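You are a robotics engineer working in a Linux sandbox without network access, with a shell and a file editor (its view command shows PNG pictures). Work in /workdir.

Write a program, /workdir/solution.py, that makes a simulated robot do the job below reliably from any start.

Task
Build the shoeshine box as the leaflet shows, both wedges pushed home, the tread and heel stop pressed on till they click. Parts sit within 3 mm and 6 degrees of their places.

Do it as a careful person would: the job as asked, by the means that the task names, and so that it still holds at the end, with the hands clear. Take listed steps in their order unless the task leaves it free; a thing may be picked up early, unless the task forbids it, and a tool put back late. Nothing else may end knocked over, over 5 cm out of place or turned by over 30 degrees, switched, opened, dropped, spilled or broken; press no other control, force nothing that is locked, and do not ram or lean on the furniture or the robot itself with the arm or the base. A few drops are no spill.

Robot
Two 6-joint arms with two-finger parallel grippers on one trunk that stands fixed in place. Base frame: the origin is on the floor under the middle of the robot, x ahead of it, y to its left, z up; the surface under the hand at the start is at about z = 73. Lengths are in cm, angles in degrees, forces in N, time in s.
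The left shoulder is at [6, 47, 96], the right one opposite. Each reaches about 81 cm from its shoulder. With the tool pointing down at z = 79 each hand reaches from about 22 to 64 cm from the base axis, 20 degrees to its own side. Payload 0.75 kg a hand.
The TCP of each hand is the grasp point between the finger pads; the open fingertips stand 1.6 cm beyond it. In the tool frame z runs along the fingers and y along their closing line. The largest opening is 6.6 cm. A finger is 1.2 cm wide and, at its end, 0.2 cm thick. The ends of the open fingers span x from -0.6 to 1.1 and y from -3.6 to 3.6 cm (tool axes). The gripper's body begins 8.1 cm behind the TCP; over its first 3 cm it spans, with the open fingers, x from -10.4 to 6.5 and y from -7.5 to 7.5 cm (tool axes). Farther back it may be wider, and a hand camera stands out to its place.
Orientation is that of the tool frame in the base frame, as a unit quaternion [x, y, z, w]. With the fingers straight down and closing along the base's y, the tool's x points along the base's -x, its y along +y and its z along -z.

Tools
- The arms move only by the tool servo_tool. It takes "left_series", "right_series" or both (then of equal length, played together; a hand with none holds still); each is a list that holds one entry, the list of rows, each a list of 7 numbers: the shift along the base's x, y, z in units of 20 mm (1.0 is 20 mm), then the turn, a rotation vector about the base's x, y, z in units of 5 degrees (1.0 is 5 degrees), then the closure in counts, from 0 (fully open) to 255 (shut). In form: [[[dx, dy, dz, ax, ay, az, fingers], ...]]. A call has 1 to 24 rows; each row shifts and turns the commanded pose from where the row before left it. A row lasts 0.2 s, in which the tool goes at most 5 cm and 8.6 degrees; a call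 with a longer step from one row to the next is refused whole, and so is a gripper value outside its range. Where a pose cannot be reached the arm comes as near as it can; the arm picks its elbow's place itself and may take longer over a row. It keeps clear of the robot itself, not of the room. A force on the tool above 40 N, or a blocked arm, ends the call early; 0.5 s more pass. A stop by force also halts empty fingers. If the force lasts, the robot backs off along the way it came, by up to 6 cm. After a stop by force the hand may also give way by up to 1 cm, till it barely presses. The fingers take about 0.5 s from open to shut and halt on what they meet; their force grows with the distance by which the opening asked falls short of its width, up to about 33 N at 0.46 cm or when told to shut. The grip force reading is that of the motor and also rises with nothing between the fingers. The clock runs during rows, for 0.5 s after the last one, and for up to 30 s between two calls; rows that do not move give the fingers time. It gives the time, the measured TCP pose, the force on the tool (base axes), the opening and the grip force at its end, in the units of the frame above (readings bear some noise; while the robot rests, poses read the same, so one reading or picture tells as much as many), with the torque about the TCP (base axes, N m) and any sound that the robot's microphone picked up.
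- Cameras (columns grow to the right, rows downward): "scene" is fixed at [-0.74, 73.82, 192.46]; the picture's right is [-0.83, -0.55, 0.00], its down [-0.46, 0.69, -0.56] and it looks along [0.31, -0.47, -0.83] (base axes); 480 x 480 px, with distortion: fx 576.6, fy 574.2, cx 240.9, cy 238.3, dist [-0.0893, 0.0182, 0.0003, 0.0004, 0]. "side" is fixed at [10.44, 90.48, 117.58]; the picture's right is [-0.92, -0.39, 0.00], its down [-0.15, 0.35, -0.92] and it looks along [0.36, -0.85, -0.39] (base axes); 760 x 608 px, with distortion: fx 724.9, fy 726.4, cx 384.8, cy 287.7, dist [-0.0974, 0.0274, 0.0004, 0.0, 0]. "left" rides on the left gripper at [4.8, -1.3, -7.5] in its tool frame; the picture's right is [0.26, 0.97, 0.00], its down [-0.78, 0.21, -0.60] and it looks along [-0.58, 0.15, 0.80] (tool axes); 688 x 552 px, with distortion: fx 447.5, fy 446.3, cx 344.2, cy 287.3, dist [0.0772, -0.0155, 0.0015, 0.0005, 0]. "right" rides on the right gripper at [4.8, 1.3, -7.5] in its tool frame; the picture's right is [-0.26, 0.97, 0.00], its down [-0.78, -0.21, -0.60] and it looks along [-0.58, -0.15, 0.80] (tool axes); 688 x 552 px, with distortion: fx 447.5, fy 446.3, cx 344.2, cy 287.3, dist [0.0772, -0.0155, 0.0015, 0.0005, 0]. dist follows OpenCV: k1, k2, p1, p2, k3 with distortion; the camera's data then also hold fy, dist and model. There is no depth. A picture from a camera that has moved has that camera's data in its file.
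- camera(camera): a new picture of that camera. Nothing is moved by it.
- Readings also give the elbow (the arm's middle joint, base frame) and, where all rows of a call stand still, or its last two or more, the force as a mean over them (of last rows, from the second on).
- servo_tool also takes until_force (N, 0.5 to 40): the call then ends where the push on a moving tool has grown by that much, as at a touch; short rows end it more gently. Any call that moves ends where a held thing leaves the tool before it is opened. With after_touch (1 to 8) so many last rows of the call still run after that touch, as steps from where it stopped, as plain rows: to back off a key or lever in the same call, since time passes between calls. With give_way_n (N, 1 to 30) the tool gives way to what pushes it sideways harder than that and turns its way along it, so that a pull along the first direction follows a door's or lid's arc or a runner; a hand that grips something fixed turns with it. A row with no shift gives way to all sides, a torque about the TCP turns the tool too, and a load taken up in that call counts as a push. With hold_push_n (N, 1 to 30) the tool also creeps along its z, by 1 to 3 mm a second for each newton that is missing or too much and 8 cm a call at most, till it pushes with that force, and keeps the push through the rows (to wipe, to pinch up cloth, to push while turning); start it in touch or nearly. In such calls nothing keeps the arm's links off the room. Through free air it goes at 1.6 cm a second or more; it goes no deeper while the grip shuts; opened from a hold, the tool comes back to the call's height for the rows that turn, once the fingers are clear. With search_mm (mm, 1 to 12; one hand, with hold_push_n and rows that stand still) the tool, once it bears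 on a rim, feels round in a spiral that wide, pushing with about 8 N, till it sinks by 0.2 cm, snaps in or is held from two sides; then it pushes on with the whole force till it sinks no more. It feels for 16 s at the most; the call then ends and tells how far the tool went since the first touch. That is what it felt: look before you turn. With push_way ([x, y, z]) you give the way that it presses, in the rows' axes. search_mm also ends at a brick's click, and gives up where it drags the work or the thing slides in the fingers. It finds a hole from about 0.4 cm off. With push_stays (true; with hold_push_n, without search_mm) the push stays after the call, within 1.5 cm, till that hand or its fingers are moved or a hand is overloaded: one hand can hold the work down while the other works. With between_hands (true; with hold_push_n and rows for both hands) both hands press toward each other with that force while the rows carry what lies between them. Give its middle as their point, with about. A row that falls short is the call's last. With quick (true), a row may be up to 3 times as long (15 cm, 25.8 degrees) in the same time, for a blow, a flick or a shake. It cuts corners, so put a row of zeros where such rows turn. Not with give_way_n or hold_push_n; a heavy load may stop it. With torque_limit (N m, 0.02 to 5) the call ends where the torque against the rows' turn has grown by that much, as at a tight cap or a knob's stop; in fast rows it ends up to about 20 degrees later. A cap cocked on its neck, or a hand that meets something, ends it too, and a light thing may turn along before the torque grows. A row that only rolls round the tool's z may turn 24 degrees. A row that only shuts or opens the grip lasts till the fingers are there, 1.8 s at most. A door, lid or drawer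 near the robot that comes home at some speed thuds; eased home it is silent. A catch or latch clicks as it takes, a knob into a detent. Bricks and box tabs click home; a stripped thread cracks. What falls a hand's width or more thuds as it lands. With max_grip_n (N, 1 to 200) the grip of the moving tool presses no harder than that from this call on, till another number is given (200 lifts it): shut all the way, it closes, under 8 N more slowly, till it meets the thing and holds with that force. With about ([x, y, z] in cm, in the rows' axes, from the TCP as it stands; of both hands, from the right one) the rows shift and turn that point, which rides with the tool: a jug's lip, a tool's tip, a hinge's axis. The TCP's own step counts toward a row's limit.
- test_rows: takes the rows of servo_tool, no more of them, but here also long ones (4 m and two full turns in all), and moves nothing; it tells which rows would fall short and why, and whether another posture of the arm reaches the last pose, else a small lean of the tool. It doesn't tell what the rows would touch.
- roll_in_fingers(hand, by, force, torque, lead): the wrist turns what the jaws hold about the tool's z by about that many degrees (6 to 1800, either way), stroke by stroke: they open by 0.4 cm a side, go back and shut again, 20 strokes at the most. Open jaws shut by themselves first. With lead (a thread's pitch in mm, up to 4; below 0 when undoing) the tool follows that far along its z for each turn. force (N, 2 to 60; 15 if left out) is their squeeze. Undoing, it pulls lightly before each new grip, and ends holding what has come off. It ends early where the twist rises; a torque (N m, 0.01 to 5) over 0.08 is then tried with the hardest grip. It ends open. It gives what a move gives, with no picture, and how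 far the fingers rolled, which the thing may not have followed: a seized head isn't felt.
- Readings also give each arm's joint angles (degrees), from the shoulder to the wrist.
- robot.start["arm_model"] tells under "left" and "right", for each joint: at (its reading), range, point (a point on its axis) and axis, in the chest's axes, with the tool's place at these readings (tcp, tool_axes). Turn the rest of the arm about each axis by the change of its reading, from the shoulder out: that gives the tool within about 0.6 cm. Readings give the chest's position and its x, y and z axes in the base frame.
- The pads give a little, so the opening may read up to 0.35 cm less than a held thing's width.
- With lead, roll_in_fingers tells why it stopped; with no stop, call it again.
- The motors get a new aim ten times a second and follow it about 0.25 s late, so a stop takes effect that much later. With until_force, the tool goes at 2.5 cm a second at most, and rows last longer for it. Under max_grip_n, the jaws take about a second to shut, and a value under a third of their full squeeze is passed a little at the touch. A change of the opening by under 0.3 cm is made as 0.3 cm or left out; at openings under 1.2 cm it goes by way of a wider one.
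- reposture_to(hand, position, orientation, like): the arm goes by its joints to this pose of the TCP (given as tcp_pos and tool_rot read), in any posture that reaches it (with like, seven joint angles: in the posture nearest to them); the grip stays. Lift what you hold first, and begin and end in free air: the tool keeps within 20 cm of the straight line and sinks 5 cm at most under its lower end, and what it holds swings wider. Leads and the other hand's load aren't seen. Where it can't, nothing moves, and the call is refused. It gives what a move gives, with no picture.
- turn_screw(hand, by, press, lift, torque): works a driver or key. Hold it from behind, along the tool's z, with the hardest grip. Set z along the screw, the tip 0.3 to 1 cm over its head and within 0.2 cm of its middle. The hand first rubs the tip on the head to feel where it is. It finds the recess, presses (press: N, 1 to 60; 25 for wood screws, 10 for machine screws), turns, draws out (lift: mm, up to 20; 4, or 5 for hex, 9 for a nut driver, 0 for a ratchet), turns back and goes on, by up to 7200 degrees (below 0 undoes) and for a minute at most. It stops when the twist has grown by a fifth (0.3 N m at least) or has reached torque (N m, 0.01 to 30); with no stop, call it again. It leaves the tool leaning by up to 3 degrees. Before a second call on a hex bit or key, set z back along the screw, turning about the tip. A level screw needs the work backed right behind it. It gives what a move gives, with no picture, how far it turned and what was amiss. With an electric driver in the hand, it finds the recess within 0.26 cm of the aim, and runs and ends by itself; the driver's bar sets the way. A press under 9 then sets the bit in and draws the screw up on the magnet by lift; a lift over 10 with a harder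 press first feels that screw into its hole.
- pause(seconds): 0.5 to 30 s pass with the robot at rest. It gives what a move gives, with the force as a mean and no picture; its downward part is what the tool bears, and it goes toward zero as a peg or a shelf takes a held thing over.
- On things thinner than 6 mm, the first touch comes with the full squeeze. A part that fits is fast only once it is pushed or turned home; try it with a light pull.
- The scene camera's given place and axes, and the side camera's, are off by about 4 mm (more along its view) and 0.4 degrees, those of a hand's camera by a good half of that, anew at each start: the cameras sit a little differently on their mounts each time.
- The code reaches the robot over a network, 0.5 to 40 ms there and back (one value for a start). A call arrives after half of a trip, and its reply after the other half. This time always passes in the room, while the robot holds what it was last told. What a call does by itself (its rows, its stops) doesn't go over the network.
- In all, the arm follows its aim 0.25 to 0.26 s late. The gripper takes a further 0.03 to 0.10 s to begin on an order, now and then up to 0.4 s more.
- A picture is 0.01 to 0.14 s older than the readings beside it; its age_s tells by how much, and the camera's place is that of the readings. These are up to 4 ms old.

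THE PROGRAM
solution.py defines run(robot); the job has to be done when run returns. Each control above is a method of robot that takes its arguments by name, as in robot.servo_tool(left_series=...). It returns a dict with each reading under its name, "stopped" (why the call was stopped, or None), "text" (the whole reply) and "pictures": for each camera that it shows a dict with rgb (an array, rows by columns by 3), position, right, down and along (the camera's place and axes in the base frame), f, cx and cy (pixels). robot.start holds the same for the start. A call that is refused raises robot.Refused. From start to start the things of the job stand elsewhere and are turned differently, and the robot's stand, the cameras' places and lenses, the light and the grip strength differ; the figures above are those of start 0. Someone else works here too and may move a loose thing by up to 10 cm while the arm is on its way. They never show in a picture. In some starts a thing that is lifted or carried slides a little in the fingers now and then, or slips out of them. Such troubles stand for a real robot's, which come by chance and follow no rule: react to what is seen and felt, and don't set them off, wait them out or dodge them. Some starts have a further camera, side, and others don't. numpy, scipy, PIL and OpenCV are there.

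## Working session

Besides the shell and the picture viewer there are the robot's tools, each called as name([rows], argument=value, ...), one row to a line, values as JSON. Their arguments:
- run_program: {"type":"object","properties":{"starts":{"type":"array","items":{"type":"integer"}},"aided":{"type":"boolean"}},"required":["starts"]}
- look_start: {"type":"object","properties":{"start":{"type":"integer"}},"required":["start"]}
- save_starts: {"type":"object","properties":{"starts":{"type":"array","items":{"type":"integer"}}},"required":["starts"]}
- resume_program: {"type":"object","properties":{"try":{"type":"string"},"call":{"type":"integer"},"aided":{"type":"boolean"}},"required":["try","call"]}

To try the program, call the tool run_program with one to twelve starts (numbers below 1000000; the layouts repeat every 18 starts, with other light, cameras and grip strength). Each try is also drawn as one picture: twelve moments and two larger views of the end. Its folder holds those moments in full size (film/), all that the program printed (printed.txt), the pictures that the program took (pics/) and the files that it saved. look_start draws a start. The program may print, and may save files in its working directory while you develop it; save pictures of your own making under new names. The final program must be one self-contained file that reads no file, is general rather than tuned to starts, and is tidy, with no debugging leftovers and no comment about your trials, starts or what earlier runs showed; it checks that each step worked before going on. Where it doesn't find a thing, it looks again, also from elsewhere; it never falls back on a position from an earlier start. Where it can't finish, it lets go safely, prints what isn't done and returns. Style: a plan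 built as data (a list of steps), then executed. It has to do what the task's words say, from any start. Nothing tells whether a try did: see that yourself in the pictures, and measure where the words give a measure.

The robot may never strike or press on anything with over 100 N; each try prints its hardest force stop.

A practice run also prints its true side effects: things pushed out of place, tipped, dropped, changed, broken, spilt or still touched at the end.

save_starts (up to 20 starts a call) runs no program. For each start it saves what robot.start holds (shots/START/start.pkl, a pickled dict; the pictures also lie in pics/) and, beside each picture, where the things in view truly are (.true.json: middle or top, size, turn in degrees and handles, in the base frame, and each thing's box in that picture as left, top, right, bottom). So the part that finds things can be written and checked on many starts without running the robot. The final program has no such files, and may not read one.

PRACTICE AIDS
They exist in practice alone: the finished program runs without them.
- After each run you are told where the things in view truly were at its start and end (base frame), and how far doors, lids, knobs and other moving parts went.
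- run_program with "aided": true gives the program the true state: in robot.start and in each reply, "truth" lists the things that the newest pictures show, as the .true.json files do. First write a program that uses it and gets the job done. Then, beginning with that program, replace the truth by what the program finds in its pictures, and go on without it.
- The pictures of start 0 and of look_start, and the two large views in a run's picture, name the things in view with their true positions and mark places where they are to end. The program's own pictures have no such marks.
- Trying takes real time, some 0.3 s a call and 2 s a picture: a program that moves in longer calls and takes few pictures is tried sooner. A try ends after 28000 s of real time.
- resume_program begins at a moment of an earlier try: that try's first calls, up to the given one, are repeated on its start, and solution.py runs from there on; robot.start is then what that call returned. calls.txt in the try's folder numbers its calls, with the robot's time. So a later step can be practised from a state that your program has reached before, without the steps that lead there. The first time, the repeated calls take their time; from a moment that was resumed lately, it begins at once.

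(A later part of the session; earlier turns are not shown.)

```bash
cd /workdir && cat > /tmp/t1.py <<'E'
exec(open('/workdir/dev/lab.py').read())
import re,collections
O=pickle.load(open('runs/023_start0/probe.pkl','rb'))
print(collections.Counter(re.sub(r'[-\d.]+','#',o[3])[:200] for o in O).most_common(8))
lk=Linkage('left'); rows=[]
for q,op,g,t in O:
    tool=lk.forward(q); B=placed(tool,hand_balls('left',op)); n=len(HAND_BALLS)
    slab=STAND.distance(B[:,:3])-B[:,3]; rad=np.hypot(*(B[:,:2]-(6,47)).T)-B[:,3]
    rad=np.where(B[:,2]-B[:,3]<100,rad,99); k=rad.argmin()
    m=re.search(r"row 2: the arm would meet the robot's body; short by ([\d.]+)",t)
    rows.append((bool(m),float(m[1]) if m else 0,g,slab.min(),rad.min(),B[k,2],k-len(B)+n,op,'row 1' in t))
R=np.array(rows,float); pickle.dump(R,open('/tmp/R.pkl','wb'))
bad=R[(R[:,0]>0)&(R[:,2]>0)]; print(len(R),(R[:,0]>0).sum(),len(bad)); print(bad[np.argsort(-bad[:,2])][:40])
E
python /tmp/t1.py; grep -n "PLATFORM" src/10_parts.py
```

```text
[('every row is in reach', 529), ('left hand would fall short: row #, # (row #: joint # at its end (# is at the shoulder); short by # cm and # degrees; another posture of the arm reaches the last pose)', 60), ("left hand would fall short: row # (row #: the arm would meet the robot's body; short by # cm and # degrees; no clear posture reaches the last pose from here; it does with the tool turned by [#, #, #] ", 59), ("left hand would fall short: row # (row #: the arm would meet the robot's body; short by # cm and # degrees; no clear posture reaches the last pose from here)", 33), ('left hand would fall short: row #, # (row #: joint # at its end (# is at the shoulder); short by # cm and # degrees; no clear posture reaches the last pose from here; it does with the tool turned by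 [', 11), ('left hand would fall short: row #, # (row #: joint # at its end (# is at the shoulder); short by # cm and # degrees; no clear posture reaches the last pose from here)', 4), ('left hand would fall short: row # (row #: joint # at its end (# is at the shoulder); short by # cm and # degrees; another posture of the arm reaches the last pose)', 2), ("left hand would fall short: row # (row #: the arm would meet the robot's body; short by # cm and # degrees; another posture of the arm reaches the last pose)", 2)]
700 94 34
[[  1.     0.6    2.41   2.41  10.16  87.87 -55.     6.6    0.  ]
 [  1.     0.3    2.17   2.17  11.52  85.59 -55.     6.6    0.  ]
 [  1.     0.5    2.05   2.64   9.04  96.5   28.     1.8    0.  ]
 [  1.     1.4    2.04   2.04   9.86  96.44   0.     6.6    0.  ]
 [  1.     1.7    2.02   2.26   8.97  96.99   0.     1.8    0.  ]
 [  1.     0.6    1.85   3.08   8.53  93.44  18.     1.8    0.  ]
 [  1.     0.3    1.1    1.1   37.32  86.08   0.     1.8    0.  ]
 [  1.     1.2    1.03   1.03   9.76  88.95 -55.     6.6    0.  ]
 [  1.     0.3    0.94   0.94  32.44  90.82  26.     1.8    0.  ]
 [  1.     0.3    0.93   0.93  10.91  88.63   0.     1.8    0.  ]
 [  1.     0.9    0.88   0.88  12.11  98.32  34.     1.8    0.  ]
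 [  1.     1.1    0.86   0.86  34.52  92.8   28.     1.8    0.  ]
 [  1.     0.6    0.86   0.86   9.67  89.21 -55.     6.6    0.  ]
 [  1.     0.3    0.83   3.84   7.77  97.04  28.     1.8    0.  ]
 [  1.     0.8    0.69   0.69  25.75 101.14  31.     1.8    0.  ]
 [  1.     1.5    0.6    0.6   12.34  95.86  34.     1.8    0.  ]
 [  1.     3.2    0.6    0.6    9.81  94.     8.     1.8    0.  ]
 [  1.     1.7    0.5    0.5   17.34  86.19  28.     1.8    0.  ]
 [  1.     1.6    0.5    0.5   15.07  85.07  28.     1.8    0.  ]
 [  1.     0.9    0.48   0.48  22.52  92.04  26.     1.8    0.  ]
 [  1.     0.8    0.43   0.43  33.69  96.27  34.     1.8    0.  ]
 [  1.     0.5    0.41   0.41  24.36  92.98  18.     1.8    0.  ]
 [  1.     0.6    0.4    0.4   30.95  88.42  26.     1.8    0.  ]
 [  1.     0.8    0.4    0.4   13.85  78.02 -55.     1.8    0.  ]
 [  1.     2.4    0.37   0.37   8.53  90.46 -13.     6.6    0.  ]
 [  1.     1.2    0.35   0.35  25.05  83.6  -55.     1.8    0.  ]
 [  1.     0.8    0.32   0.32  27.94  93.92   0.     1.8    0.  ]
 [  1.     0.4    0.3    0.3   20.68  96.92  31.     1.8    0.  ]
 [  1.     0.9    0.26   0.26  22.37  87.92  26.     1.8    0.  ]
 [  1.     2.     0.1    0.1   24.32  88.85  28.     1.8    0.  ]
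 [  1.     1.6    0.1    0.1   17.24  88.8   34.     1.8    0.  ]
 [  1.     1.8    0.1    0.1   20.8   90.06  34.     1.8    0.  ]
 [  1.     1.5    0.1    0.1   20.13  94.01  34.     1.8    0.  ]
 [  1.     1.7    0.1    0.1   13.28  85.08   0.     1.8    0.  ]]
168:PLATFORM = Kind("platform", [Prism([oblong(14, 120, 11.2)], 78.3, 83.3, spacing=20)])
```

```bash
cd /workdir && cat > /tmp/t1.py <<'E'
exec(open('/workdir/dev/lab.py').read())
import re
O=pickle.load(open('runs/023_start0/probe.pkl','rb')); lk=Linkage('left')
O=[o for o in O if 'joint' not in o[3]]
bad=np.array(["body" in o[3] for o in O]); Q=np.array([o[0] for o in O]); op=np.array([o[1] for o in O])
B=placed(lk.forward(Q),hand_balls('left',op)); n=len(HAND_BALLS)
S=STAND.distance(B[...,:3].reshape(-1,3)).reshape(B.shape[:2])-B[...,3]
best=[]
for mf in (0,0.3,0.6,1):
  for mh in (0.5,0.8,1.1,1.4):
    for r1 in (9,9.5,10,10.5,11):
      for r0 in (9,10,11,12,13):
        for zt in (94,96,98):
          base=np.array([(6,47,zt,r1),(6,47,90,r1),(6,47,84,r0)])
          g=np.minimum(np.minimum(S[:,:-n].min(1)-mf,S[:,-n:].min(1)-mh),ball_gap(B,base))
          best.append((((g>0)&bad).sum()*3+((g<=0)&~bad).sum(),((g>0)&bad).sum(),((g<=0)&~bad).sum(),mf,mh,r1,r0,zt))
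for b in sorted(best)[:12]: print(b)
print(len(O),bad.sum())
E
python /tmp/t1.py | sed 's/np.int64//g'
```

```text
((153), (19), (96), 0.3, 0.5, 9, 12, 94)
((154), (9), (127), 0.6, 0.5, 9, 12, 94)
((156), (11), (123), 0.6, 0.5, 9, 11, 94)
((157), (22), (91), 0.3, 0.5, 9, 11, 94)
((158), (24), (86), 0, 0.5, 9, 12, 94)
((160), (17), (109), 0.3, 0.5, 9.5, 12, 94)
((161), (7), (140), 0.6, 0.5, 9.5, 12, 94)
((161), (18), (107), 0.3, 0.8, 9, 12, 94)
((162), (27), (81), 0, 0.5, 9, 11, 94)
((163), (9), (136), 0.6, 0.5, 9.5, 11, 94)
((163), (19), (106), 0.3, 0.5, 9, 12, 96)
((164), (9), (137), 0.6, 0.5, 9, 12, 96)
623 94
```

```bash
cd /workdir && cat > /tmp/t1.py <<'E'
exec(open('/workdir/dev/lab.py').read())
import re
O=pickle.load(open('runs/023_start0/probe.pkl','rb')); lk=Linkage('left')
O=[o for o in O if 'joint' not in o[3]]
bad=np.array(["body" in o[3] for o in O]); Q=np.array([o[0] for o in O]); op=np.array([o[1] for o in O])
B=placed(lk.forward(Q),hand_balls('left',op)); n=len(HAND_BALLS)
S=STAND.distance(B[...,:3].reshape(-1,3)).reshape(B.shape[:2])-B[...,3]
rad=(np.hypot(B[...,0]-6,B[...,1]-47)-B[...,3]); rad=np.where(B[...,2]-B[...,3]<99,rad,99).min(1)
k=S.argmin(1)-B.shape[1]+n; s=S.min(1)
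grp=np.where(k<0,0,np.where(k<27,1,np.where(k<29,2,3)))
for g,name in enumerate(('finger','rail','camera','rest')):
    m=(grp==g)&(rad>13)
    print(name,[(lo,int((m&(s>=lo)&(s<lo+.3)&bad).sum()),int((m&(s>=lo)&(s<lo+.3)).sum())) for lo in np.arange(-0.6,2.4,0.3).round(1).tolist()])
m=s>1.0
print('base',[(lo,int((m&(rad>=lo)&(rad<lo+1)&bad).sum()),int((m&(rad>=lo)&(rad<lo+1)).sum())) for lo in range(5,15)])
for i in np.flatnonzero(bad&(s>1)): print(Q[i].round(0),s[i].round(1),rad[i].round(1),lk.forward(Q[i])[:3,3])
E
python /tmp/t1.py | sed 's/np.int64//g'
```

```text
finger [(-0.6, 16, 28), (-0.3, 5, 13), (0.0, 12, 24), (0.3, 10, 31), (0.6, 3, 25), (0.9, 2, 28), (1.2, 0, 25), (1.5, 0, 30), (1.8, 0, 28), (2.1, 0, 30)]
rail [(-0.6, 1, 2), (-0.3, 0, 4), (0.0, 0, 5), (0.3, 0, 7), (0.6, 0, 6), (0.9, 0, 6), (1.2, 0, 3), (1.5, 0, 2), (1.8, 0, 5), (2.1, 0, 6)]
camera [(-0.6, 0, 2), (-0.3, 0, 2), (0.0, 0, 3), (0.3, 0, 7), (0.6, 0, 2), (0.9, 0, 4), (1.2, 0, 2), (1.5, 0, 1), (1.8, 0, 4), (2.1, 0, 5)]
rest [(-0.6, 0, 1), (-0.3, 0, 1), (0.0, 0, 1), (0.3, 0, 1), (0.6, 0, 1), (0.9, 0, 5), (1.2, 0, 4), (1.5, 0, 2), (1.8, 0, 2), (2.1, 0, 4)]
base [(5, 0, 1), (6, 0, 5), (7, 1, 9), (8, 2, 16), (9, 3, 13), (10, 1, 8), (11, 1, 8), (12, 0, 12), (13, 0, 22), (14, 0, 25)]
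[  4.  11. 134.  -6.  83. -64.] 2.4 10.2 [19.81 48.13 86.41]
[ 67.  37.  93.  -2.  53. 122.] 1.1 37.3 [24.11  5.89 77.19]
[-27.   9. 135.   5.  85. -89.] 1.0 9.8 [18.67 51.49 87.44]
[-65.  -2. 152.  42.  73.  17.] 3.1 8.5 [22.17 51.28 88.15]
[ 36. -15. 148. -10.  66. 133.] 2.3 9.0 [18.86 41.41 87.26]
[ 24.  -9. 146.  -6.  64. 106.] 2.0 9.9 [19.88 42.75 85.96]
[-23.   7. 137.   7.  73. -96.] 2.2 11.5 [20.94 50.87 84.96]
[  7. -19. 149.  -1.  64. -33.] 2.6 9.0 [19.77 45.49 87.43]
[ 64. -19. 152. -27.  70.  15.] 3.8 7.8 [18.83 40.23 89.15]
```

```bash
cd /workdir && cat > /tmp/t1.py <<'E'
import re,glob,collections
D=collections.defaultdict(list); W=collections.defaultdict(list)
for f in sorted(glob.glob('runs/021_start*/out.txt')):
    L=open(f).read().split('\n')
    for i,l in enumerate(L):
        if 'MISFIT' in l:
            m=re.search(r'\| ([a-z ]+) \d+ (\d+) ([\d.]+) ',L[i-1]); D[m[1]].append((float(m[3]),int(m[2])))
            w=re.search(r'\| ([a-z ]+) \d+ (\d+) ([\d.]+) ',L[i-2]); W[m[1]].append(float(w[3]))
for k in D: print(k,sorted(D[k])[:6],'median',sorted(D[k])[len(D[k])//2],'whole',sorted(W[k])[:4])
E
python /tmp/t1.py; cat src/00_geometry.py | sed -n 1,140p | grep -n "^def \|^class " ; grep -n "def spread" -A12 src/*.py;  grep -n "def lying(" -A6 src/*.py
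```

```text
end board [(0.16, 534), (0.2, 604), (0.75, 420), (0.76, 370), (0.77, 387), (0.77, 434)] median (0.81, 481) whole [0.73, 0.75, 0.76, 0.77]
side board [(0.74, 526), (0.78, 451), (0.8, 448), (0.82, 423), (0.82, 443), (0.82, 451)] median (0.84, 401) whole [0.69, 0.73, 0.75, 0.78]
divider [(0.81, 307), (0.87, 348), (0.88, 266), (0.88, 358), (0.89, 180), (0.89, 195)] median (0.93, 342) whole [0.64, 0.67, 0.68, 0.7]
bridge [(0.78, 516), (0.82, 439), (0.83, 527), (0.84, 439), (0.85, 479), (0.85, 516)] median (0.85, 479) whole [0.75, 0.78, 0.8, 0.82]
wedge [(0.65, 138), (0.72, 222), (0.76, 80), (0.78, 148), (0.78, 224), (0.79, 85)] median (0.85, 108) whole [0.71, 0.72, 0.74, 0.74]
pillar [(0.53, 331), (0.54, 310), (0.55, 308), (0.55, 318), (0.55, 334), (0.57, 288)] median (0.6, 323) whole [0.7, 0.72, 0.73, 0.73]
footrest [(0.77, 473), (0.78, 425), (0.79, 421), (0.79, 492), (0.8, 370), (0.8, 419)] median (0.8, 370) whole [0.69, 0.69, 0.7, 0.72]
tread [(0.65, 338), (0.67, 245), (0.7, 271), (0.7, 332), (0.72, 356), (0.73, 338)] median (0.8, 159) whole [0.63, 0.64, 0.64, 0.65]
heel stop [(0.6, 136), (0.65, 197), (0.68, 96), (0.69, 177), (0.7, 129), (0.7, 198)] median (0.71, 195) whole [0.66, 0.66, 0.67, 0.67]
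24:class Trouble(Exception):
32:def unit(v):
37:def turn(axis, angle):
44:def spin(vector):
48:def spin_of(rotation):
52:def frame(rotation=np.eye(3), place=(0, 0, 0)):
59:def at(x=0.0, y=0.0, z=0.0, yaw=0.0):
63:def inverse(pose):
68:def carry(pose, points):
73:def shifted(pose, shift):
77:def nudged(pose, twist):
82:def motions(twists, pivot):
88:def twist_to(start, end):
92:def apart(start, end):
97:def between(start, end, step=1.0, angle=3.0):
104:def heading(pose):
108:def wrapped(angle, period=360):
120:class Linkage:
src/20_vision.py:153:def spread(pose=frame(), shift=(0.1, 0.1, 0.1), tilt=(0.5, 0.5, 0.5)):
src/20_vision.py-154-    """A matrix that maps six unit errors to a twist, with the given sizes along the axes of a pose."""
src/20_vision.py-155-    return np.kron(np.eye(2), pose[:3, :3]) * np.r_[shift, tilt]
src/20_vision.py-156-
src/20_vision.py-157-
src/20_vision.py-158-def lying(shift, yaw, lift=0.05, tilt=0.2):
src/20_vision.py-159-    return spread(frame(), (shift, shift, lift), (tilt, tilt, yaw))
src/20_vision.py-160-
src/20_vision.py-161-
src/20_vision.py-162-@dataclass(eq=False)
src/20_vision.py-163-class Group:
src/20_vision.py-164-    """Things that are fitted as one rigid body. The fit fills in how well the pictures bear them out."""
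src/20_vision.py-165-    things: list
src/20_vision.py:158:def lying(shift, yaw, lift=0.05, tilt=0.2):
src/20_vision.py-159-    return spread(frame(), (shift, shift, lift), (tilt, tilt, yaw))
src/20_vision.py-160-
src/20_vision.py-161-
src/20_vision.py-162-@dataclass(eq=False)
src/20_vision.py-163-class Group:
src/20_vision.py-164-    """Things that are fitted as one rigid body. The fit fills in how well the pictures bear them out."""
```

```bash
cd /workdir && cat > /tmp/t1.py <<'E'
import re,glob,collections
entry={'end board':1.2,'side board':3.5,'divider':3.5,'bridge':4.2,'wedge':2.9,'pillar':1.1,'footrest':1.1,'tread':.8,'heel stop':.8}
D=collections.defaultdict(list)
for f in sorted(glob.glob('runs/021_start*/out.txt')):
    L=open(f).read().split('\n'); k=None
    for i,l in enumerate(L):
        m=re.search(r'checkpoint put in the ([a-z ]+?)( no\.| clock)',l)
        if m: k=m[1]
        m=re.search(r'pecked +([-\d.]+)',l)
        if m:
            j=i+1; last=None
            while 'pushed' in L[j]: last=float(L[j].split()[2]); j+=1
            D[k].append('%.2f%s'%(entry[k]-float(m[1]),'' if last is None else '>%.2f'%last))
for k in D: print(k,' '.join(sorted(D[k],key=lambda s:float(s.split('>')[0]))))
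E
python /tmp/t1.py
```

```text
end board -0.16 -0.10 -0.09 -0.08 -0.06 -0.06 -0.05 -0.05 -0.04 -0.03 -0.03 -0.02 -0.02 0.01 0.10 0.16 0.28 0.30 0.31 0.31 0.32 0.33>0.05 0.33>0.22 0.34>0.06 0.34>0.15 0.34>0.13 0.34>0.02 0.34>0.02 0.35>0.04 0.35>0.08 0.35>0.05 0.36>0.05 0.36>0.06 0.37>0.06 0.37>0.03 0.38>0.09 0.39>0.03 0.41>0.05 0.48>0.04
side board 0.08 0.24 0.37>0.08 0.41>0.01 0.43>0.00 0.44>0.02 0.48>0.04 0.49>0.00 0.49>0.02 0.53>0.02 0.54>0.03 0.54>0.02 0.57>0.01 0.61>-0.00 0.63>0.05 0.69>0.04 0.72>-0.02 0.75>0.06 0.88>0.01
divider 0.04 0.14 0.17 0.21 0.23 0.23 0.31 0.35>0.05 0.39>0.02 0.43>0.04 0.46>0.03 0.47>0.02 0.48>0.02 0.54>0.04 0.56>-0.02 0.57>0.02 0.59>0.04 0.60>0.05 0.61>0.03 0.63>0.03 0.69>0.02 0.72>0.02 0.94>0.04
bridge -0.09 -0.05 0.37>0.06 0.43>0.09 0.47>0.05 0.67>0.04 0.68>0.12 0.68>0.04 0.73>0.06 0.98>0.05
wedge -0.48 -0.48 -0.47 -0.46 -0.46 -0.46 -0.41 -0.41 -0.41 -0.37>3.10 -0.37 -0.36>0.79 -0.35>3.03 -0.35>3.03 -0.34>0.60 -0.33>0.77 -0.29>0.77 -0.27>0.54 -0.24>0.79 -0.24>0.53 -0.23>0.70 -0.22>0.64 -0.21>0.72 -0.18>0.62 -0.17>0.73 -0.13>0.62 -0.10>0.82 -0.09>0.51 -0.04>0.76
pillar 0.36>0.04 0.40>0.01 0.53>0.02 0.54>0.01 0.55>0.02 0.56>0.02 0.57>0.04 0.59>0.09 0.61>0.02 0.65>0.02 0.72>0.02 0.76>-0.02 0.77>0.02 0.79>-0.01 0.80>0.03 0.82>0.01
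footrest -0.12 0.37>0.01 0.43>0.01 0.43>0.06 0.50>0.05 0.50>0.02 0.57>0.03 0.58>0.01 0.67>-0.00
tread -0.06 -0.05 0.02 0.02 0.06 0.15 0.15 0.19 0.42>0.28 0.44>0.11 0.53>0.17 0.54>0.13 0.55>0.13 0.57>0.11 0.63>0.15 0.65>0.08
heel stop -0.06 0.22 0.46>0.15 0.51>0.13 0.53>0.13 0.57>0.10 0.58>0.11 0.60>0.15 0.62>0.15 0.67>0.10
```

```bash
cd /workdir && python - <<'E'
exec(open('/tmp/ed.py').read())
# route: keep the two gaps apart
block('40','def way_out(','def backed(','''def way_out(arm, q, gaps, random):
    """Postures that lead from a cramped one up into the open, each step where there is most room."""
    stops = [q]
    while len(stops) < 16 and gaps(stops[-1][None]).min() < 2.5:
        tool = arm.linkage.forward(stops[-1])
        twists = random.normal((0, 0, 0.6, 0, 0, 0), (0.6, 0.6, 0.4, 1.5, 1.5, 1.5), (40, 6))
        near = arm.solve(motions(twists, tool[:3, 3]) @ tool)
        kept = np.isfinite(strain(near))
        if not kept.any():
            break
        ease = -np.exp(-gaps(near[kept])).sum(1)
        stops.append(near[kept][np.argmax(-np.log(-ease) + 0.4 * twists[kept, 2] - strain(near[kept]) / 8)])
    return stops


def route(scene, arm, goal, other):
    """A path of joint angles to the goal that keeps clear of all things and of the other arm, or None."""
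    things, random = scene.but(arm.held, other.held), np.random.default_rng(0)
    load = specks(carry(arm.grasp, arm.held.kind.skin)) if arm.held else None
    opening, obstacle = max(arm.opening, WIDEST * (1 - arm.closure / 255)), bulk(other, other.q)

    def gaps(path):
        return np.c_[scene.room(arm, path, opening, things, load), ball_gap(bulk(arm, path), obstacle) - 1.5]

    def over(ends):
        """The simplest way from one posture to another that gains room on leaving them."""
        tools, end_gaps = arm.linkage.forward(ends), gaps(ends)

        def free(path):
            if not np.isfinite(strain(path[1:-1])).all() and np.isfinite(strain(ends)).all():
                return False
            far = np.linalg.norm(arm.linkage.forward(path)[:, None, :3, 3] - tools[:, :3, 3], axis=-1)
            needed = np.minimum((end_gaps - 0.3 + 0.15 * far[..., None]).min(1), 1.8)
            return all((gaps(path[k::4]) >= needed[k::4]).all() for k in range(min(4, len(path))))

        def raised(k, lift, pull):
            inward = unit((arm.linkage.shoulder - tools[k, :3, 3]) * (1, 1, 0))
            return arm.solve(shifted(tools[k], lift * Z + pull * inward))

        ways = [[]] + [[raised(0, a, a / 3), raised(1, b, b / 3)] for a, b in
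                       ((3, 3), (7, 1), (1, 7), (7, 7), (13, 2), (2, 13), (13, 7), (7, 13), (13, 13), (20, 7), (7, 20))]
        for _ in range(80):
            middle = ends.mean(0) + random.normal((0, -14, 0, 0, 0, 0), (14, 12, 14, 12, 12, 12))
            first, last = (raised(k, random.uniform(0, 12), random.uniform(0, 8)) for k in (0, 1))
            ways.append([first, middle, last])
        paths = (stepped(arm, [ends[0], *way, ends[1]]) for way in ways if np.isfinite(way).all())
        return next((path for path in paths if free(path)), None)

    path = over(np.array([arm.q, goal]))
    if path is not None:
        return path
    first, last = (np.array(way_out(arm, q, gaps, random)) for q in (arm.q, goal))
    if all((gaps(stops) >= np.minimum(gaps(stops[:1]) - 0.05, 0.4)).all() for stops in (first, last)):
        path = over(np.array([first[-1], last[-1]]))
    if path is not None:
        return np.vstack([stepped(arm, [arm.q, *first], 0.5), path, stepped(arm, [last[-1], *last[::-1]], 0.5)])
    return None


''')
sub('40','''        ease = -np.exp(-gaps(near[kept])).sum(1)
        stops.append(near[kept][np.argmax(-np.log(-ease) + 0.4 * twists[kept, 2] - strain(near[kept]) / 8)])''',
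'''        room = -np.log(np.exp(-gaps(near[kept])).sum(1))
        stops.append(near[kept][np.argmax(room + 0.4 * twists[kept, 2] - strain(near[kept]) / 8)])''')
sub('40','''        base = np.array([np.r_[arm.linkage.shoulder - drop * Z, 7] for drop in (0, 7)])
        return np.minimum(self.gaps(np.concatenate(parts, -2), things), ball_gap(hand[..., -len(HAND_BALLS):, :], base))
''','''        return np.minimum(self.gaps(np.concatenate(parts, -2), things), gap_to_base(arm, hand))
''')
sub('40','''class Scene:''','''def gap_to_base(arm, balls):
    level = np.linalg.norm((balls[..., :3] - arm.linkage.shoulder)[..., :2], axis=-1) - 8.5
    return (np.hypot(level.clip(0), (balls[..., 2] - 97).clip(0)) + level.clip(None, 0) - balls[..., 3]).min(-1)


def crowding(arm, q, opening):
    """How far the hand, where the robot takes it to be, comes into the room that the robot keeps round its body."""
    hand = placed(arm.nominal.forward(q), hand_balls(arm.side, opening))
    fingers = hand[..., :-len(HAND_BALLS), :3]
    slab = STAND.distance(fingers.reshape(-1, 3)).reshape(fingers.shape[:-1]).min(-1)
    return np.maximum(0.9 - slab, (3.5 - gap_to_base(arm, hand)) / 3).clip(0)


class Scene:''')
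sub('40','''        cost += SHUNNED * (np.abs((stops - tool) * (8, 8, 8, 1)).max((-1, -2)) < 1.5).any(0)
''','''        alike = np.abs((stops * tool)[..., 1:3].sum(-2)).min(-1) > 0.96
        cost += SHUNNED * (alike & (np.abs(stops - tool)[..., 3].max(-1) < 1.5)).any(0)
''')
sub('40','''        cost[kept] += np.where(gap > 0.04, 12 * np.maximum(0.35 - gap, 0), np.inf)
''','''        cost[kept] += np.where(gap > 0.04, 12 * np.maximum(0.35 - gap, 0), np.inf) + 10 * crowding(arm, q[0][kept], open_to[kept])
''')
sub('40','''            total = costs[some] + np.where(gap > 0.15, 12 * np.maximum(0.35 - gap, 0), np.inf)
''','''            total = costs[some] + np.where(gap > 0.15, 12 * np.maximum(0.35 - gap, 0), np.inf) + 10 * crowding(arm, q[1, some], 0.0)
''')
sub('40','def vantages(scene, arm, other, point, distances):','def vantages(scene, arm, obstacle, point, distances):')
sub('40','''        kept[kept] = (scene.room(arm, q[kept], WIDEST, scene.things) > 2) & (
            ball_gap(bulk(arm, q[kept]), bulk(other, other.q)) > 3.5)
''','''        kept[kept] = ((scene.room(arm, q[kept], WIDEST, scene.things) > 2) & (crowding(arm, q[kept], WIDEST) == 0)
                      & (ball_gap(bulk(arm, q[kept]), obstacle) > 3.5))
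''')
sub('50','''    def look(self, arm, targets, point, count, views=(), distances=(18, 24, 30)):
        """Adds pictures from those places that tell most about the targets near a point."""
        other, views = self.rig.other(arm), list(views)
        self.rig.grip(arm, WIDEST)
        postures, costs = vantages(self.scene, arm, other, point, distances)
''','''    def look(self, arm, targets, point, count, views=(), distances=(18, 24, 30), spared=()):
        """Adds pictures from those places that tell most about the targets near a point.

        Room is spared for postures that the other arm is about to take.
        """
        other, views = self.rig.other(arm), list(views)
        self.rig.grip(arm, WIDEST)
        obstacle = np.vstack([bulk(other, q) for q in (other.q, *spared) if np.isfinite(q).all()])
        postures, costs = vantages(self.scene, arm, obstacle, point, distances)
''')
block('50','    def has_slid(','    def reach_for(','''    def has_moved(self, views, group, wide):
        """If the views bear out badly how a group stands, searches a wide spread for a clearly better pose."""
        things, before = group.things, [thing.pose for thing in group.things]
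        best = least = (max(group.support + 0.15, 0.6), frame())
        for motion in scan(views, replace(group, spread=wide), self.scene.things) if group.support < 0.65 else ():
            for thing, pose in zip(things, before):
                thing.pose = motion @ pose
            trial = replace(group)
            fit([copy.copy(view) for view in views], [trial], self.scene.things)
            best = max(best, (trial.support, things[0].pose @ inverse(before[0])), key=lambda pair: pair[0])
        for thing, pose in zip(things, before):
            thing.pose = best[1] @ pose
        note("  SLID", things[0].kind.name, group.support, best[0], twist_to(before[0], things[0].pose)) if best is not least else None
        return best is not least

    def has_slid(self, arm, views, support):
        """Says whether a held part has slid or swung in the fingers, and learns how it sits then."""
        far = min(0.4 * arm.held.kind.reach, 2)
        slid = self.has_moved(views, replace(self.in_hand(arm, 0.1, 1.2), support=support),
                              spread(arm.tool, (far, 0.04, far), (1, 20, 1)))
        arm.grasp = inverse(arm.tool) @ arm.held.pose
        return slid

''')
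sub('60','''    shop.measure(views, [whole, *groups])
    if whole.support < 0.35:''','''    shop.measure(views, [whole, *groups])
    if shop.has_moved(views, whole, lying(1.5, 5, 0.01, 0.01)):
        shop.measure(views, [whole, *groups])
    if whole.support < 0.35:''')
sub('60','''        views = shop.look(self.eye, [self.part, *self.mates], mouth, count, [*views, shop.picture(arm)])
''','''        last = self.tool_at(self.joint.rest)
        views = shop.look(self.eye, [self.part, *self.mates], mouth, count, [*views, shop.picture(arm)],
                          spared=arm.solve(np.array([last, backed(last)])))
''')
sub('60','''    """Guides the part that an arm holds into its seat, while the other hand watches."""
''','''    """Guides the part that an arm holds into its seat, while the other hand watches."""

    BITE = 0.33
''')
sub('60','''            if self.left < joint.entry - 0.33 and self.push_in():
                return
''','''            if self.left < joint.entry - self.BITE and self.push_in():
                return
            self.draw_back(near)
''')
sub('60','''    def watch(self, views''','''    def draw_back(self, far):
        self.rig.slide(self.arm, shifted(self.arm.tool, (self.left - far) * self.goal[:3, :3] @ self.joint.way), 0.5)

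    def watch(self, views''')
sub('60','''            back = (self.left - self.joint.clear) * self.goal[:3, :3] @ self.joint.way
            self.rig.slide(self.arm, shifted(self.arm.tool, back), 0.6)
''','''            self.draw_back(self.joint.clear)
''')
sub('60','SLANT, SLACK = 20, 0.33','BITE, SLANT, SLACK = 0.2, 20, 0.33')
block('60','def misfit(','def mount(','''def misfit(shop, part, count=2):
    """Looks at a part in the box, and returns for each of its touches how far that is from its place.

    If the part does not show, that is unknown, and the next look for it starts from its place.
    """
    joint, eye = JOINTS[part.kind], max(shop.arms, key=lambda arm: np.linalg.norm(arm.tool[:3, 3] - part.middle))
    views = shop.look(eye, [part], part.middle, count, [shop.picture(arm) for arm in shop.arms])
    group = Group([part], spread(part.pose, 0.12 + 0.15 * np.abs(joint.way), np.full(3, 8 / max(part.kind.reach, 4))))
    measure_box(shop, views, groups=[group])
    goal = target(shop, part.kind, part.seat)
    off = beside(part.kind, part.pose, goal)
    note(" MISFIT", part.kind.name, off.ravel(), spin_of(goal[:3, :3].T @ part.pose[:3, :3]), group.support)
    if group.support < 0.42:
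        part.pose, off = goal, off * np.nan
    return off


''')
E
grep -n "pivot" src/20_vision.py | head -20; bash /tmp/dryall.sh "[14]" "[5]"
```

```text
167:    pivot: np.ndarray = None
231:            pivots = np.array([group.pivot for group in groups])[owner]
232:            of_group, of_view = (np.c_[pull, np.radians(np.cross(points - p, pull))] for p in (pivots, view.eye))
299:        if group.pivot is None:
300:            group.pivot = np.mean([thing.middle for thing in group.things], 0)
318:            motion = nudged(frame(place=group.pivot), twist) @ frame(place=-group.pivot)
319:            group.pivot = group.pivot + twist[:3]
344:    pivot = np.mean([thing.middle for thing in group.things], 0) if group.pivot is None else group.pivot
350:            shown.append((view, points, ways, weight, edges, view.matrix[0, 0] / np.linalg.norm(view.eye - pivot)))
355:        moves, total = motions(tries @ group.spread.T, pivot), 0
378:    return motions(np.reshape(kept[:count], (-1, 6)) @ group.spread.T, pivot)
Traceback (most recent call last):
  File "/tmp/dry.py", line 52, in <module>
    tr=bring_within_reach(shop,part,pose,shifts); pick_up(shop,part,tr,pose); tr.arm.held=None; part.pose=target(shop,kind,seat); part.seat=seat
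  File "/tmp/_all.py", line 2168, in bring_within_reach
    cost, transfer, place = best_stop(shop, part, pose, shifts, then or shop.scene.but(part))
                            ~~~~~~~~~^^^^^^^^^^^^^^^^^^^^^^^^^^^^^^^^^^^^^^^^^^^^^^^^^^^^^^^^
  File "/tmp/_all.py", line 2035, in best_stop
    kind, (places, cramped) = part.kind, free_places(shop, part)
                                         ~~~~~~~~~~~^^^^^^^^^^^^
  File "/tmp/_all.py", line 2008, in free_places
    kept = np.flatnonzero((gap > 1.3) & (table_plan([], surroundings.top)(points).min(1) > 0.3))[:500]
                                         ~~~~~~~~~~~~~~~~~~~~~~~~~~~~~~~~^^^^^^^^
  File "/tmp/_all.py", line 1120, in gap
    return gaps[cells[..., 1], cells[..., 0]]
           ~~~~^^^^^^^^^^^^^^^^^^^^^^^^^^^^^^
IndexError: index 430 is out of bounds for axis 0 with size 430
Traceback (most recent call last):
  File "/tmp/dry.py", line 52, in <module>
    tr=bring_within_reach(shop,part,pose,shifts); pick_up(shop,part,tr,pose); tr.arm.held=None; part.pose=target(shop,kind,seat); part.seat=seat
  File "/tmp/_all.py", line 2168, in bring_within_reach
    cost, transfer, place = best_stop(shop, part, pose, shifts, then or shop.scene.but(part))
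                            ~~~~~~~~~^^^^^^^^^^^^^^^^^^^^^^^^^^^^^^^^^^^^^^^^^^^^^^^^^^^^^^^^
  File "/tmp/_all.py", line 2035, in best_stop
    kind, (places, cramped) = part.kind, free_places(shop, part)
                                         ~~~~~~~~~~~^^^^^^^^^^^^
  File "/tmp/_all.py", line 2008, in free_places
    kept = np.flatnonzero((gap > 1.3) & (table_plan([], surroundings.top)(points).min(1) > 0.3))[:500]
                                         ~~~~~~~~~~~~~~~~~~~~~~~~~~~~~~~~^^^^^^^^
  File "/tmp/_all.py", line 1120, in gap
    return gaps[cells[..., 1], cells[..., 0]]
           ~~~~^^^^^^^^^^^^^^^^^^^^^^^^^^^^^^
IndexError: index 432 is out of bounds for axis 0 with size 430
```

```bash
cd /workdir && (timeout 575 python /tmp/det2.py "range(0,9)" > /tmp/s0.txt 2>&1 &  timeout 575 python /tmp/det2.py "range(9,18)" > /tmp/s1.txt 2>&1; wait); cat /tmp/s0.txt /tmp/s1.txt
```

```text
0 17 t 44 [('tread', 0.13, 20.34)] []
1 17 t 54 [('heel stop', 0.43, 127.41), ('tread', 0.49, 24.39)] []
2 17 t 53 [('heel stop', 0.91, 98.17), ('tread', 0.69, 24.67)] []
3 17 t 57 [('heel stop', 0.24, 179.52)] []
4 17 t 66 [('heel stop', 0.88, 90.26)] []
5 17 t 58 [('side board', 0.95, 0.86), ('divider', 0.94, 0.74), ('end board', 0.95, 0.78), ('end board', 1.0, 0.69)] []
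6 17 t 46 [('heel stop', 0.42, 94.32)] []
7 17 t 88 [('fittings board', 0.97, 0.82), ('wedge', 0.93, 0.66), ('pillar', 0.95, 7.18), ('heel stop', 0.75, 124.09), ('tread', 0.59, 29.89)] []
8 17 t 61 [('heel stop', 0.92, 68.72)] []
9 17 t 66 [('heel stop', 0.05, 177.44)] []
10 17 t 54 [('tread', 0.2, 11.04)] []
11 17 t 45 [('heel stop', 0.49, 178.86)] []
12 17 t 79 [('heel stop', 0.5, 173.3), ('tread', 0.92, 1.4)] []
13 17 t 62 [('tread', 0.23, 17.48)] []
14 17 t 47 [('heel stop', 0.85, 179.5)] []
15 17 t 47 [('heel stop', 0.8, 165.94)] []
16 17 t 93 [('heel stop', 0.33, 176.91), ('tread', 0.33, 23.6)] []
17 17 t 49 [('heel stop', 0.4, 179.57), ('tread', 0.31, 14.95)] []
```

```bash
cd /workdir && (python /tmp/dry.py "range(0,9)" > /tmp/d0.txt 2>&1 & python /tmp/dry.py "range(9,18)" > /tmp/d1.txt 2>&1; wait); cat /tmp/d0.txt /tmp/d1.txt
```

```text
0 t76 site [41.  2.] 91, 9, RAKE brid, (inf|16), L:wedg 7, (inf|4), R:pill 1, (inf|3), R:pill 0, (inf|17), R:trea 12, drag l 0/13, ||, L:end  4, L:end  0, L:side 1, L:side 1, L:divi 2, L:divi 1, L:brid 3, L:wedg 6, R:wedg 4, R:pill 1, R:pill 1, (inf|inf), RAKE foot, R:foot 3, R:trea 5, (inf|16), R:heel 8, R:heel 5
1 t87 site [41.  2.] 91, 9, (inf|11), L:wedg 7, (inf|5), L:brid 2, drag l 0/13, ||, L:end  3, L:end  0, L:side 1, L:side 0, L:divi 2, L:divi 1, L:brid 2, L:wedg 4, R:wedg 3, R:pill 1, (inf|inf), FAIL no hand gets at the pillar
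2 t51 site [41. -1.] 96, 14, (inf|43), R:wedg 3, (inf|13), R:heel 8, (inf|3), R:brid 1, site [41. -1.] 91, 8, drag r 1/13, ||, L:end  4, L:end  0, L:side 2, L:side 0, L:divi 3, L:divi 1, R:brid 2, (inf|15), R:wedg 9, L:wedg 6, R:wedg 3, R:pill 1, R:pill 0, (inf|16), R:trea 12, R:foot 4, R:trea 4, R:heel 5
3 t32 site [46.4 -1. ] 91, 36, (inf|6), R:trea 1, (inf|7), L:brid 3, drag r 1/13, ||, L:end  12, L:end  1, L:side 10, L:side 1, L:divi 8, L:divi 2, L:brid 2, (inf|11), R:wedg 5, L:wedg 5, R:wedg 3, R:pill 2, R:pill 0, R:foot 3, R:trea 5, R:heel 12
4 t51 site [41.  3.] 91, 7, RAKE brid, site [41.  5.] 91, 8, (inf|7), L:wedg 3, (inf|7), R:trea 1, drag l 0/13, ||, L:end  2, L:end  0, L:side 1, L:side 2, L:divi 1, L:divi 1, L:brid 1, L:wedg 3, R:wedg 3, R:pill 2, R:pill 1, (inf|inf), RAKE foot, R:foot 3, R:trea 6, (inf|8), R:heel 3, R:heel 5
5 t42 site [44.  2.] 91, 8, (inf|inf), RAKE trea, (inf|19), R:trea 14, drag l 0/13, ||, L:end  5, L:end  0, L:side 2, L:side 0, L:divi 2, L:divi 1, (inf|inf), RAKE brid top, L:brid 4, (inf|7), R:wedg 3, L:wedg 4, R:wedg 3, R:pill 2, R:pill 1, R:foot 3, R:trea 6, (inf|16), R:heel 8, R:heel 5
6 t44 site [43.  2.] 96, 8, drag l 0/13, ||, L:end  5, L:end  0, L:side 1, L:side 0, L:divi 3, L:divi 1, L:brid 4, (inf|7), R:wedg 4, L:wedg 4, (inf|14), R:wedg 10, R:wedg 3, R:pill 2, R:pill 0, R:foot 3, R:trea 6, (inf|12), R:heel 7, R:heel 5
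7 t36 site [41.  2.] 91, 7, (inf|5), R:heel 0, (inf|8), R:trea 3, drag r 0/13, ||, L:end  4, L:end  0, L:side 1, L:side 1, L:divi 2, L:divi 1, L:brid 4, (inf|7), R:wedg 4, L:wedg 4, R:wedg 3, R:pill 1, R:pill 0, (inf|inf), RAKE foot, R:foot 5, R:trea 5, R:heel 5
8 t35 site [41.3 -3. ] 96, 27, (inf|3), R:brid 1, drag l 11/13, ||, L:end  6, L:end  0, L:side 2, L:side 0, (inf|18), L:divi 5, R:divi 11, L:divi 1, R:brid 2, R:wedg 12, R:wedg 13, R:pill 1, R:pill 0, (inf|5), R:trea 1, R:foot 3, R:trea 4, R:heel 5
9 t46 site [41.  4.] 91, 6, RAKE brid, (inf|5), R:trea 0, drag l 0/13, ||, L:end  3, L:end  0, L:side 1, L:side 1, L:divi 1, L:divi 1, L:brid 3, (inf|7), R:wedg 3, L:wedg 4, R:wedg 3, R:pill 2, R:pill 2, R:foot 3, R:trea 5, R:heel 8
10 t34 site [43.3  2. ] 91, 7, drag l 0/13, ||, L:end  6, L:end  0, L:side 2, L:side 0, L:divi 2, L:divi 1, (inf|6), R:trea 0, L:brid 5, (inf|7), R:wedg 4, L:wedg 3, R:wedg 5, R:pill 2, R:pill 3, R:foot 3, R:trea 5, (inf|44), R:heel 4, (inf|42), R:heel 2, (inf|13), R:heel 5, R:heel 5
11 t66 site [41. -1.] 86, 14, (inf|0), R:pill 0, (inf|2), R:pill 0, drag r 2/13, ||, L:end  4, L:end  0, L:side 3, L:side 0, L:divi 3, L:divi 1, R:brid 2, (inf|13), R:wedg 10, L:wedg 3, R:wedg 4, R:pill 1, R:pill 0, R:foot 3, R:trea 9, R:heel 5
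12 t65 site [41. -3.] 91, 15, (inf|5), R:brid 1, drag r 0/13, ||, L:end  6, L:end  1, L:side 3, L:side 0, L:divi 7, L:divi 1, R:brid 4, (inf|7), R:wedg 3, L:wedg 4, R:wedg 4, R:pill 1, R:pill 0, (inf|8), R:foot 5, R:foot 2, R:trea 4, (inf|7), R:heel 3, R:heel 5
13 t47 site [46.4  3. ] 91, 21, (inf|4), R:pill 1, (inf|11), L:trea 1, (inf|9), L:brid 2, drag l 1/13, ||, (inf|8), L:end  0, L:end  4, L:end  0, L:side 3, L:side 0, L:divi 3, L:divi 1, L:brid 6, (inf|8), R:wedg 4, L:wedg 4, R:wedg 3, R:pill 3, R:pill 1, R:foot 4, L:trea 4, (inf|14), R:heel 6, R:heel 5
14 t77 site [41.  5.] 86, 15, RAKE brid top, site [43.  0.] 96, 21, (inf|12), L:wedg 7, (inf|5), R:trea 0, drag l 10/7, site [41.  4.] 91, 7, drag l 0/13, ||, L:end  3, L:end  0, L:side 2, (inf|18), L:side 18, L:side 0, L:divi 1, L:divi 1, L:brid 1, L:wedg 4, R:wedg 5, R:pill 2, R:pill 0, (inf|inf), RAKE foot top, R:foot 3, R:trea 5, R:heel 5
15 t56 site [41.  2.] 91, 9, RAKE brid, (inf|8), L:wedg 5, (inf|2), R:pill 0, (inf|6), R:trea 1, drag l 0/13, ||, L:end  3, L:end  0, L:side 1, L:side 0, L:divi 2, L:divi 1, L:brid 3, L:wedg 4, R:wedg 3, R:pill 1, R:pill 0, R:foot 10, R:trea 5, R:heel 6
16 t62 site [42.  0.] 91, 8, (inf|6), R:pill 6, (inf|7), R:heel 1, drag r 0/13, ||, L:end  6, L:end  0, L:side 2, L:side 0, L:divi 3, L:divi 1, R:brid 6, (inf|13), R:wedg 9, L:wedg 4, (inf|inf), RAKE wedg, (inf|12), R:wedg 9, R:wedg 3, L:pill 0, R:pill 0, (inf|13), R:trea 9, R:foot 3, R:trea 4, R:heel 5
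17 t75 site [41.  7.] 91, 7, RAKE brid, (inf|44), R:wedg 3, site [41.  5.] 91, 7, (inf|13), L:wedg 6, drag l 0/13, ||, L:end  2, L:end  0, L:side 1, L:side 2, L:divi 1, L:divi 1, L:brid 2, L:wedg 4, (inf|inf), RAKE wedg, (inf|9), R:wedg 5, R:wedg 4, R:pill 2, R:pill 1, (inf|7), R:trea 2, R:foot 3, R:trea 6, R:heel 7
```

```bash
cd /workdir && python - <<'E'
exec(open('/tmp/ed.py').read())
sub('25','''        points = np.vstack([points, spots[(inside(spots) < -1.5) & (spots[:, 0] > 22)]])
''','''        apart_from = table_plan([thing for thing in things if thing.kind.reach < 4 or thing.kind is TRAY])
        points = np.vstack([points, spots[(inside(spots) < -1.5) & (apart_from(spots) > 9) & (spots[:, 0] > 22)]])
''')
s=open('/tmp/sur.py').read().replace("S=Surroundings(V,pairs,T,whites(V))","S=Surroundings(V,pairs,T,whites(V))")
E
grep -n "reach" src/10_parts.py | head; python - <<'E'
exec(open('/workdir/dev/lab.py').read())
print({k.name:round(k.reach,1) for k in KINDS.values()})
E
(timeout 400 python /tmp/det2.py "[1,5,10]" > /tmp/s0.txt 2>&1 &  timeout 400 python /tmp/det2.py "[4,14,16]" > /tmp/s1.txt 2>&1; wait); cat /tmp/s0.txt /tmp/s1.txt;  bash /tmp/dryall.sh "[1,10]" "[5,14]"
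```

```text
118:        self.reach = np.linalg.norm(points - self.middle, axis=1).max()
{'floor': np.float64(16.1), 'end board': np.float64(11.5), 'side board': np.float64(14.4), 'divider': np.float64(8.7), 'bridge': np.float64(16.6), 'wedge': np.float64(2.9), 'pillar': np.float64(2.8), 'footrest': np.float64(9.3), 'tread': np.float64(3.4), 'heel stop': np.float64(2.3), 'rack': np.float64(17.5), 'fittings board': np.float64(13.2), 'platform': np.float64(60.4)}
1 17 t 55 [('heel stop', 0.43, 127.41), ('tread', 0.49, 24.39)] []
5 17 t 56 [('side board', 0.95, 0.86), ('divider', 0.94, 0.74), ('end board', 0.95, 0.78), ('end board', 1.0, 0.69)] []
10 17 t 54 [('tread', 0.2, 11.04)] []
4 17 t 67 [('heel stop', 0.88, 90.26)] []
14 17 t 48 [('heel stop', 0.85, 179.5)] []
16 17 t 93 [('heel stop', 0.33, 176.91), ('tread', 0.33, 23.6)] []
1 t38 site [41.  2.] 91, 9, (inf|11), L:wedg 7, (inf|5), L:brid 2, drag l 0/13, ||, L:end  3, L:end  0, L:side 1, L:side 0, L:divi 2, L:divi 1, L:brid 2, L:wedg 4, R:wedg 3, R:pill 1, R:pill 2, R:foot 7, R:trea 16, (inf|6), R:heel 1, R:heel 5
10 t35 site [43.3  2. ] 91, 7, drag l 0/13, ||, L:end  6, L:end  0, L:side 2, L:side 0, L:divi 2, L:divi 1, (inf|6), R:trea 0, L:brid 5, (inf|7), R:wedg 4, L:wedg 3, R:wedg 5, R:pill 2, R:pill 3, R:foot 3, R:trea 5, (inf|44), R:heel 4, (inf|42), R:heel 2, (inf|13), R:heel 5, R:heel 5
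5 t43 site [44.  2.] 91, 8, (inf|inf), RAKE trea, (inf|19), R:trea 14, drag l 0/13, ||, L:end  5, L:end  0, L:side 2, L:side 0, L:divi 2, L:divi 1, (inf|inf), RAKE brid top, L:brid 4, (inf|7), R:wedg 3, L:wedg 4, R:wedg 3, R:pill 2, R:pill 1, R:foot 3, R:trea 6, (inf|16), R:heel 8, R:heel 5
14 t75 site [41.  5.] 86, 15, RAKE brid top, site [43.  0.] 96, 21, (inf|12), L:wedg 7, (inf|5), R:trea 0, drag l 10/7, site [41.  4.] 91, 7, drag l 0/13, ||, L:end  3, L:end  0, L:side 2, (inf|18), L:side 18, L:side 0, L:divi 1, L:divi 1, L:brid 1, L:wedg 4, R:wedg 5, R:pill 2, R:pill 0, (inf|inf), RAKE foot top, R:foot 3, R:trea 5, R:heel 5
```

```bash
cd /workdir && sed -n 158,168p src/10_parts.py; sed -n 170,192p src/10_parts.py | grep -n "def \|SLOTS"; grep -n "def oblong" -A4 src/10_parts.py; cat > /tmp/t1.py <<'E'
import sys; sys.argv=['x','[]']
exec(open('/tmp/dry.py').read())
for k in range(18):
    shop=Dry(k); s=min(shop.loose(SIDE),key=lambda t:t.middle[0]); r=shop.scene.of(RACK)[0]
    print(k,s.middle,round(heading(s.pose)),round(taking_cost(shop,s,shop.scene.but(s)),1),round(taking_cost(shop,Thing(SIDE,shifted(s.pose,2.5*X)),[]),1),r.pose[:3,1])
E
python /tmp/t1.py
```

```text
HEEL = Kind("heel stop", [Prism([oblong(3.6, 1.0)], 0.2, 1.2, radius=0.2, spacing=0.15),
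                          peg(0.5, -0.8, 0.2, 1.3), peg(0.5, -0.8, 0.2, -1.3)], "brass", (90, 180, 0))
SLOTS = list(zip((SIDE, SIDE, DIVIDER, DIVIDER, END, END), np.arange(-2.5, 3) * 5.4))
CHEEKS = [(y + side * (kind.half[1] + 0.45) + dy, z) for kind, y in SLOTS for side in (-1, 1)
          for dy, z in ((-0.4, 0.8), (-0.4, 3.2), (0.4, 3.2), (0.4, 0.8))]
RACK = Kind("rack", [Prism([oblong(16, 31)], 0, 0.8),
                     Prism([[(-15, 0.4), *CHEEKS, (15, 0.4)]], -3, 3, frame(np.c_[Y, Z, X]))])
TRAY = Kind("fittings board", [Prism([oblong(20, 17), disc(1.32, -6, 5.5), disc(1.32, 2, 5.5)], 0, 1.4),
                               Prism([oblong(2.7, 2.7, -4.5, -4)], 1.4, 2.4), Prism([oblong(1.9, 1.6, 5.5, -4)], 1.4, 2.4)],
            "grey", turns=(0,))
PLATFORM = Kind("platform", [Prism([oblong(14, 120, 11.2)], 78.3, 83.3, spacing=20)])
10:    def middle(self):
13:    def distance(self, points):
17:    def skin(self):
21:def stocked_rack():
23:    return [Thing(kind, at(0, y, 0.8) @ kind.resting(np.eye(3))) for kind, y in SLOTS] + [Thing(RACK, at(z=TABLE))]
77:def oblong(length, width, x=0.0, y=0.0):
78-    return np.array([(1, -1), (1, 1), (-1, 1), (-1, -1)]) * (length / 2, width / 2) + (x, y)
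79-
80-
81-def disc(diameter, x=0.0, y=0.0, sides=16):
0 [28.02 36.44 77.3 ] -91 0.1 0.0 [ 1.   -0.01  0.  ]
1 [30.75 32.66 77.3 ] -82 0.0 0.0 [0.99 0.14 0.  ]
2 [30.35 28.46 77.29] -90 0.0 0.0 [1. 0. 0.]
3 [43.02 28.84 77.3 ] -100 0.0 0.0 [ 0.98 -0.18  0.  ]
4 [25.1  39.61 77.29] -87 0.4 0.2 [1.   0.06 0.  ]
5 [41.47 39.78 77.3 ] -107 0.0 0.0 [ 0.96 -0.29  0.  ]
6 [34.17 33.61 77.3 ] -96 0.0 0.0 [ 0.99 -0.11  0.  ]
7 [27.05 34.09 77.3 ] -106 0.1 0.0 [ 0.96 -0.28  0.  ]
8 [33.71 27.17 77.3 ] -90 0.0 0.0 [ 1.   -0.01  0.  ]
9 [30.39 39.68 77.3 ] -86 0.0 0.0 [1.   0.07 0.  ]
10 [35.78 33.16 77.3 ] -105 0.0 0.0 [ 0.97 -0.25  0.  ]
11 [34.51 29.17 77.3 ] -77 0.0 0.0 [0.97 0.23 0.  ]
12 [33.26 26.76 77.29] -93 0.0 0.0 [ 1.   -0.05  0.  ]
13 [36.01 41.97 77.3 ] -96 0.0 0.0 [ 1.  -0.1  0. ]
14 [21.47 40.96 77.29] -95 12.0 0.8 [ 1.   -0.09  0.  ]
15 [37.95 37.56 77.3 ] -82 0.0 0.0 [0.99 0.15 0.  ]
16 [32.76 30.62 77.3 ] -100 0.0 0.0 [ 0.98 -0.18  0.  ]
17 [24.55 37.27 77.3 ] -94 0.3 0.2 [ 1.   -0.06  0.  ]
```

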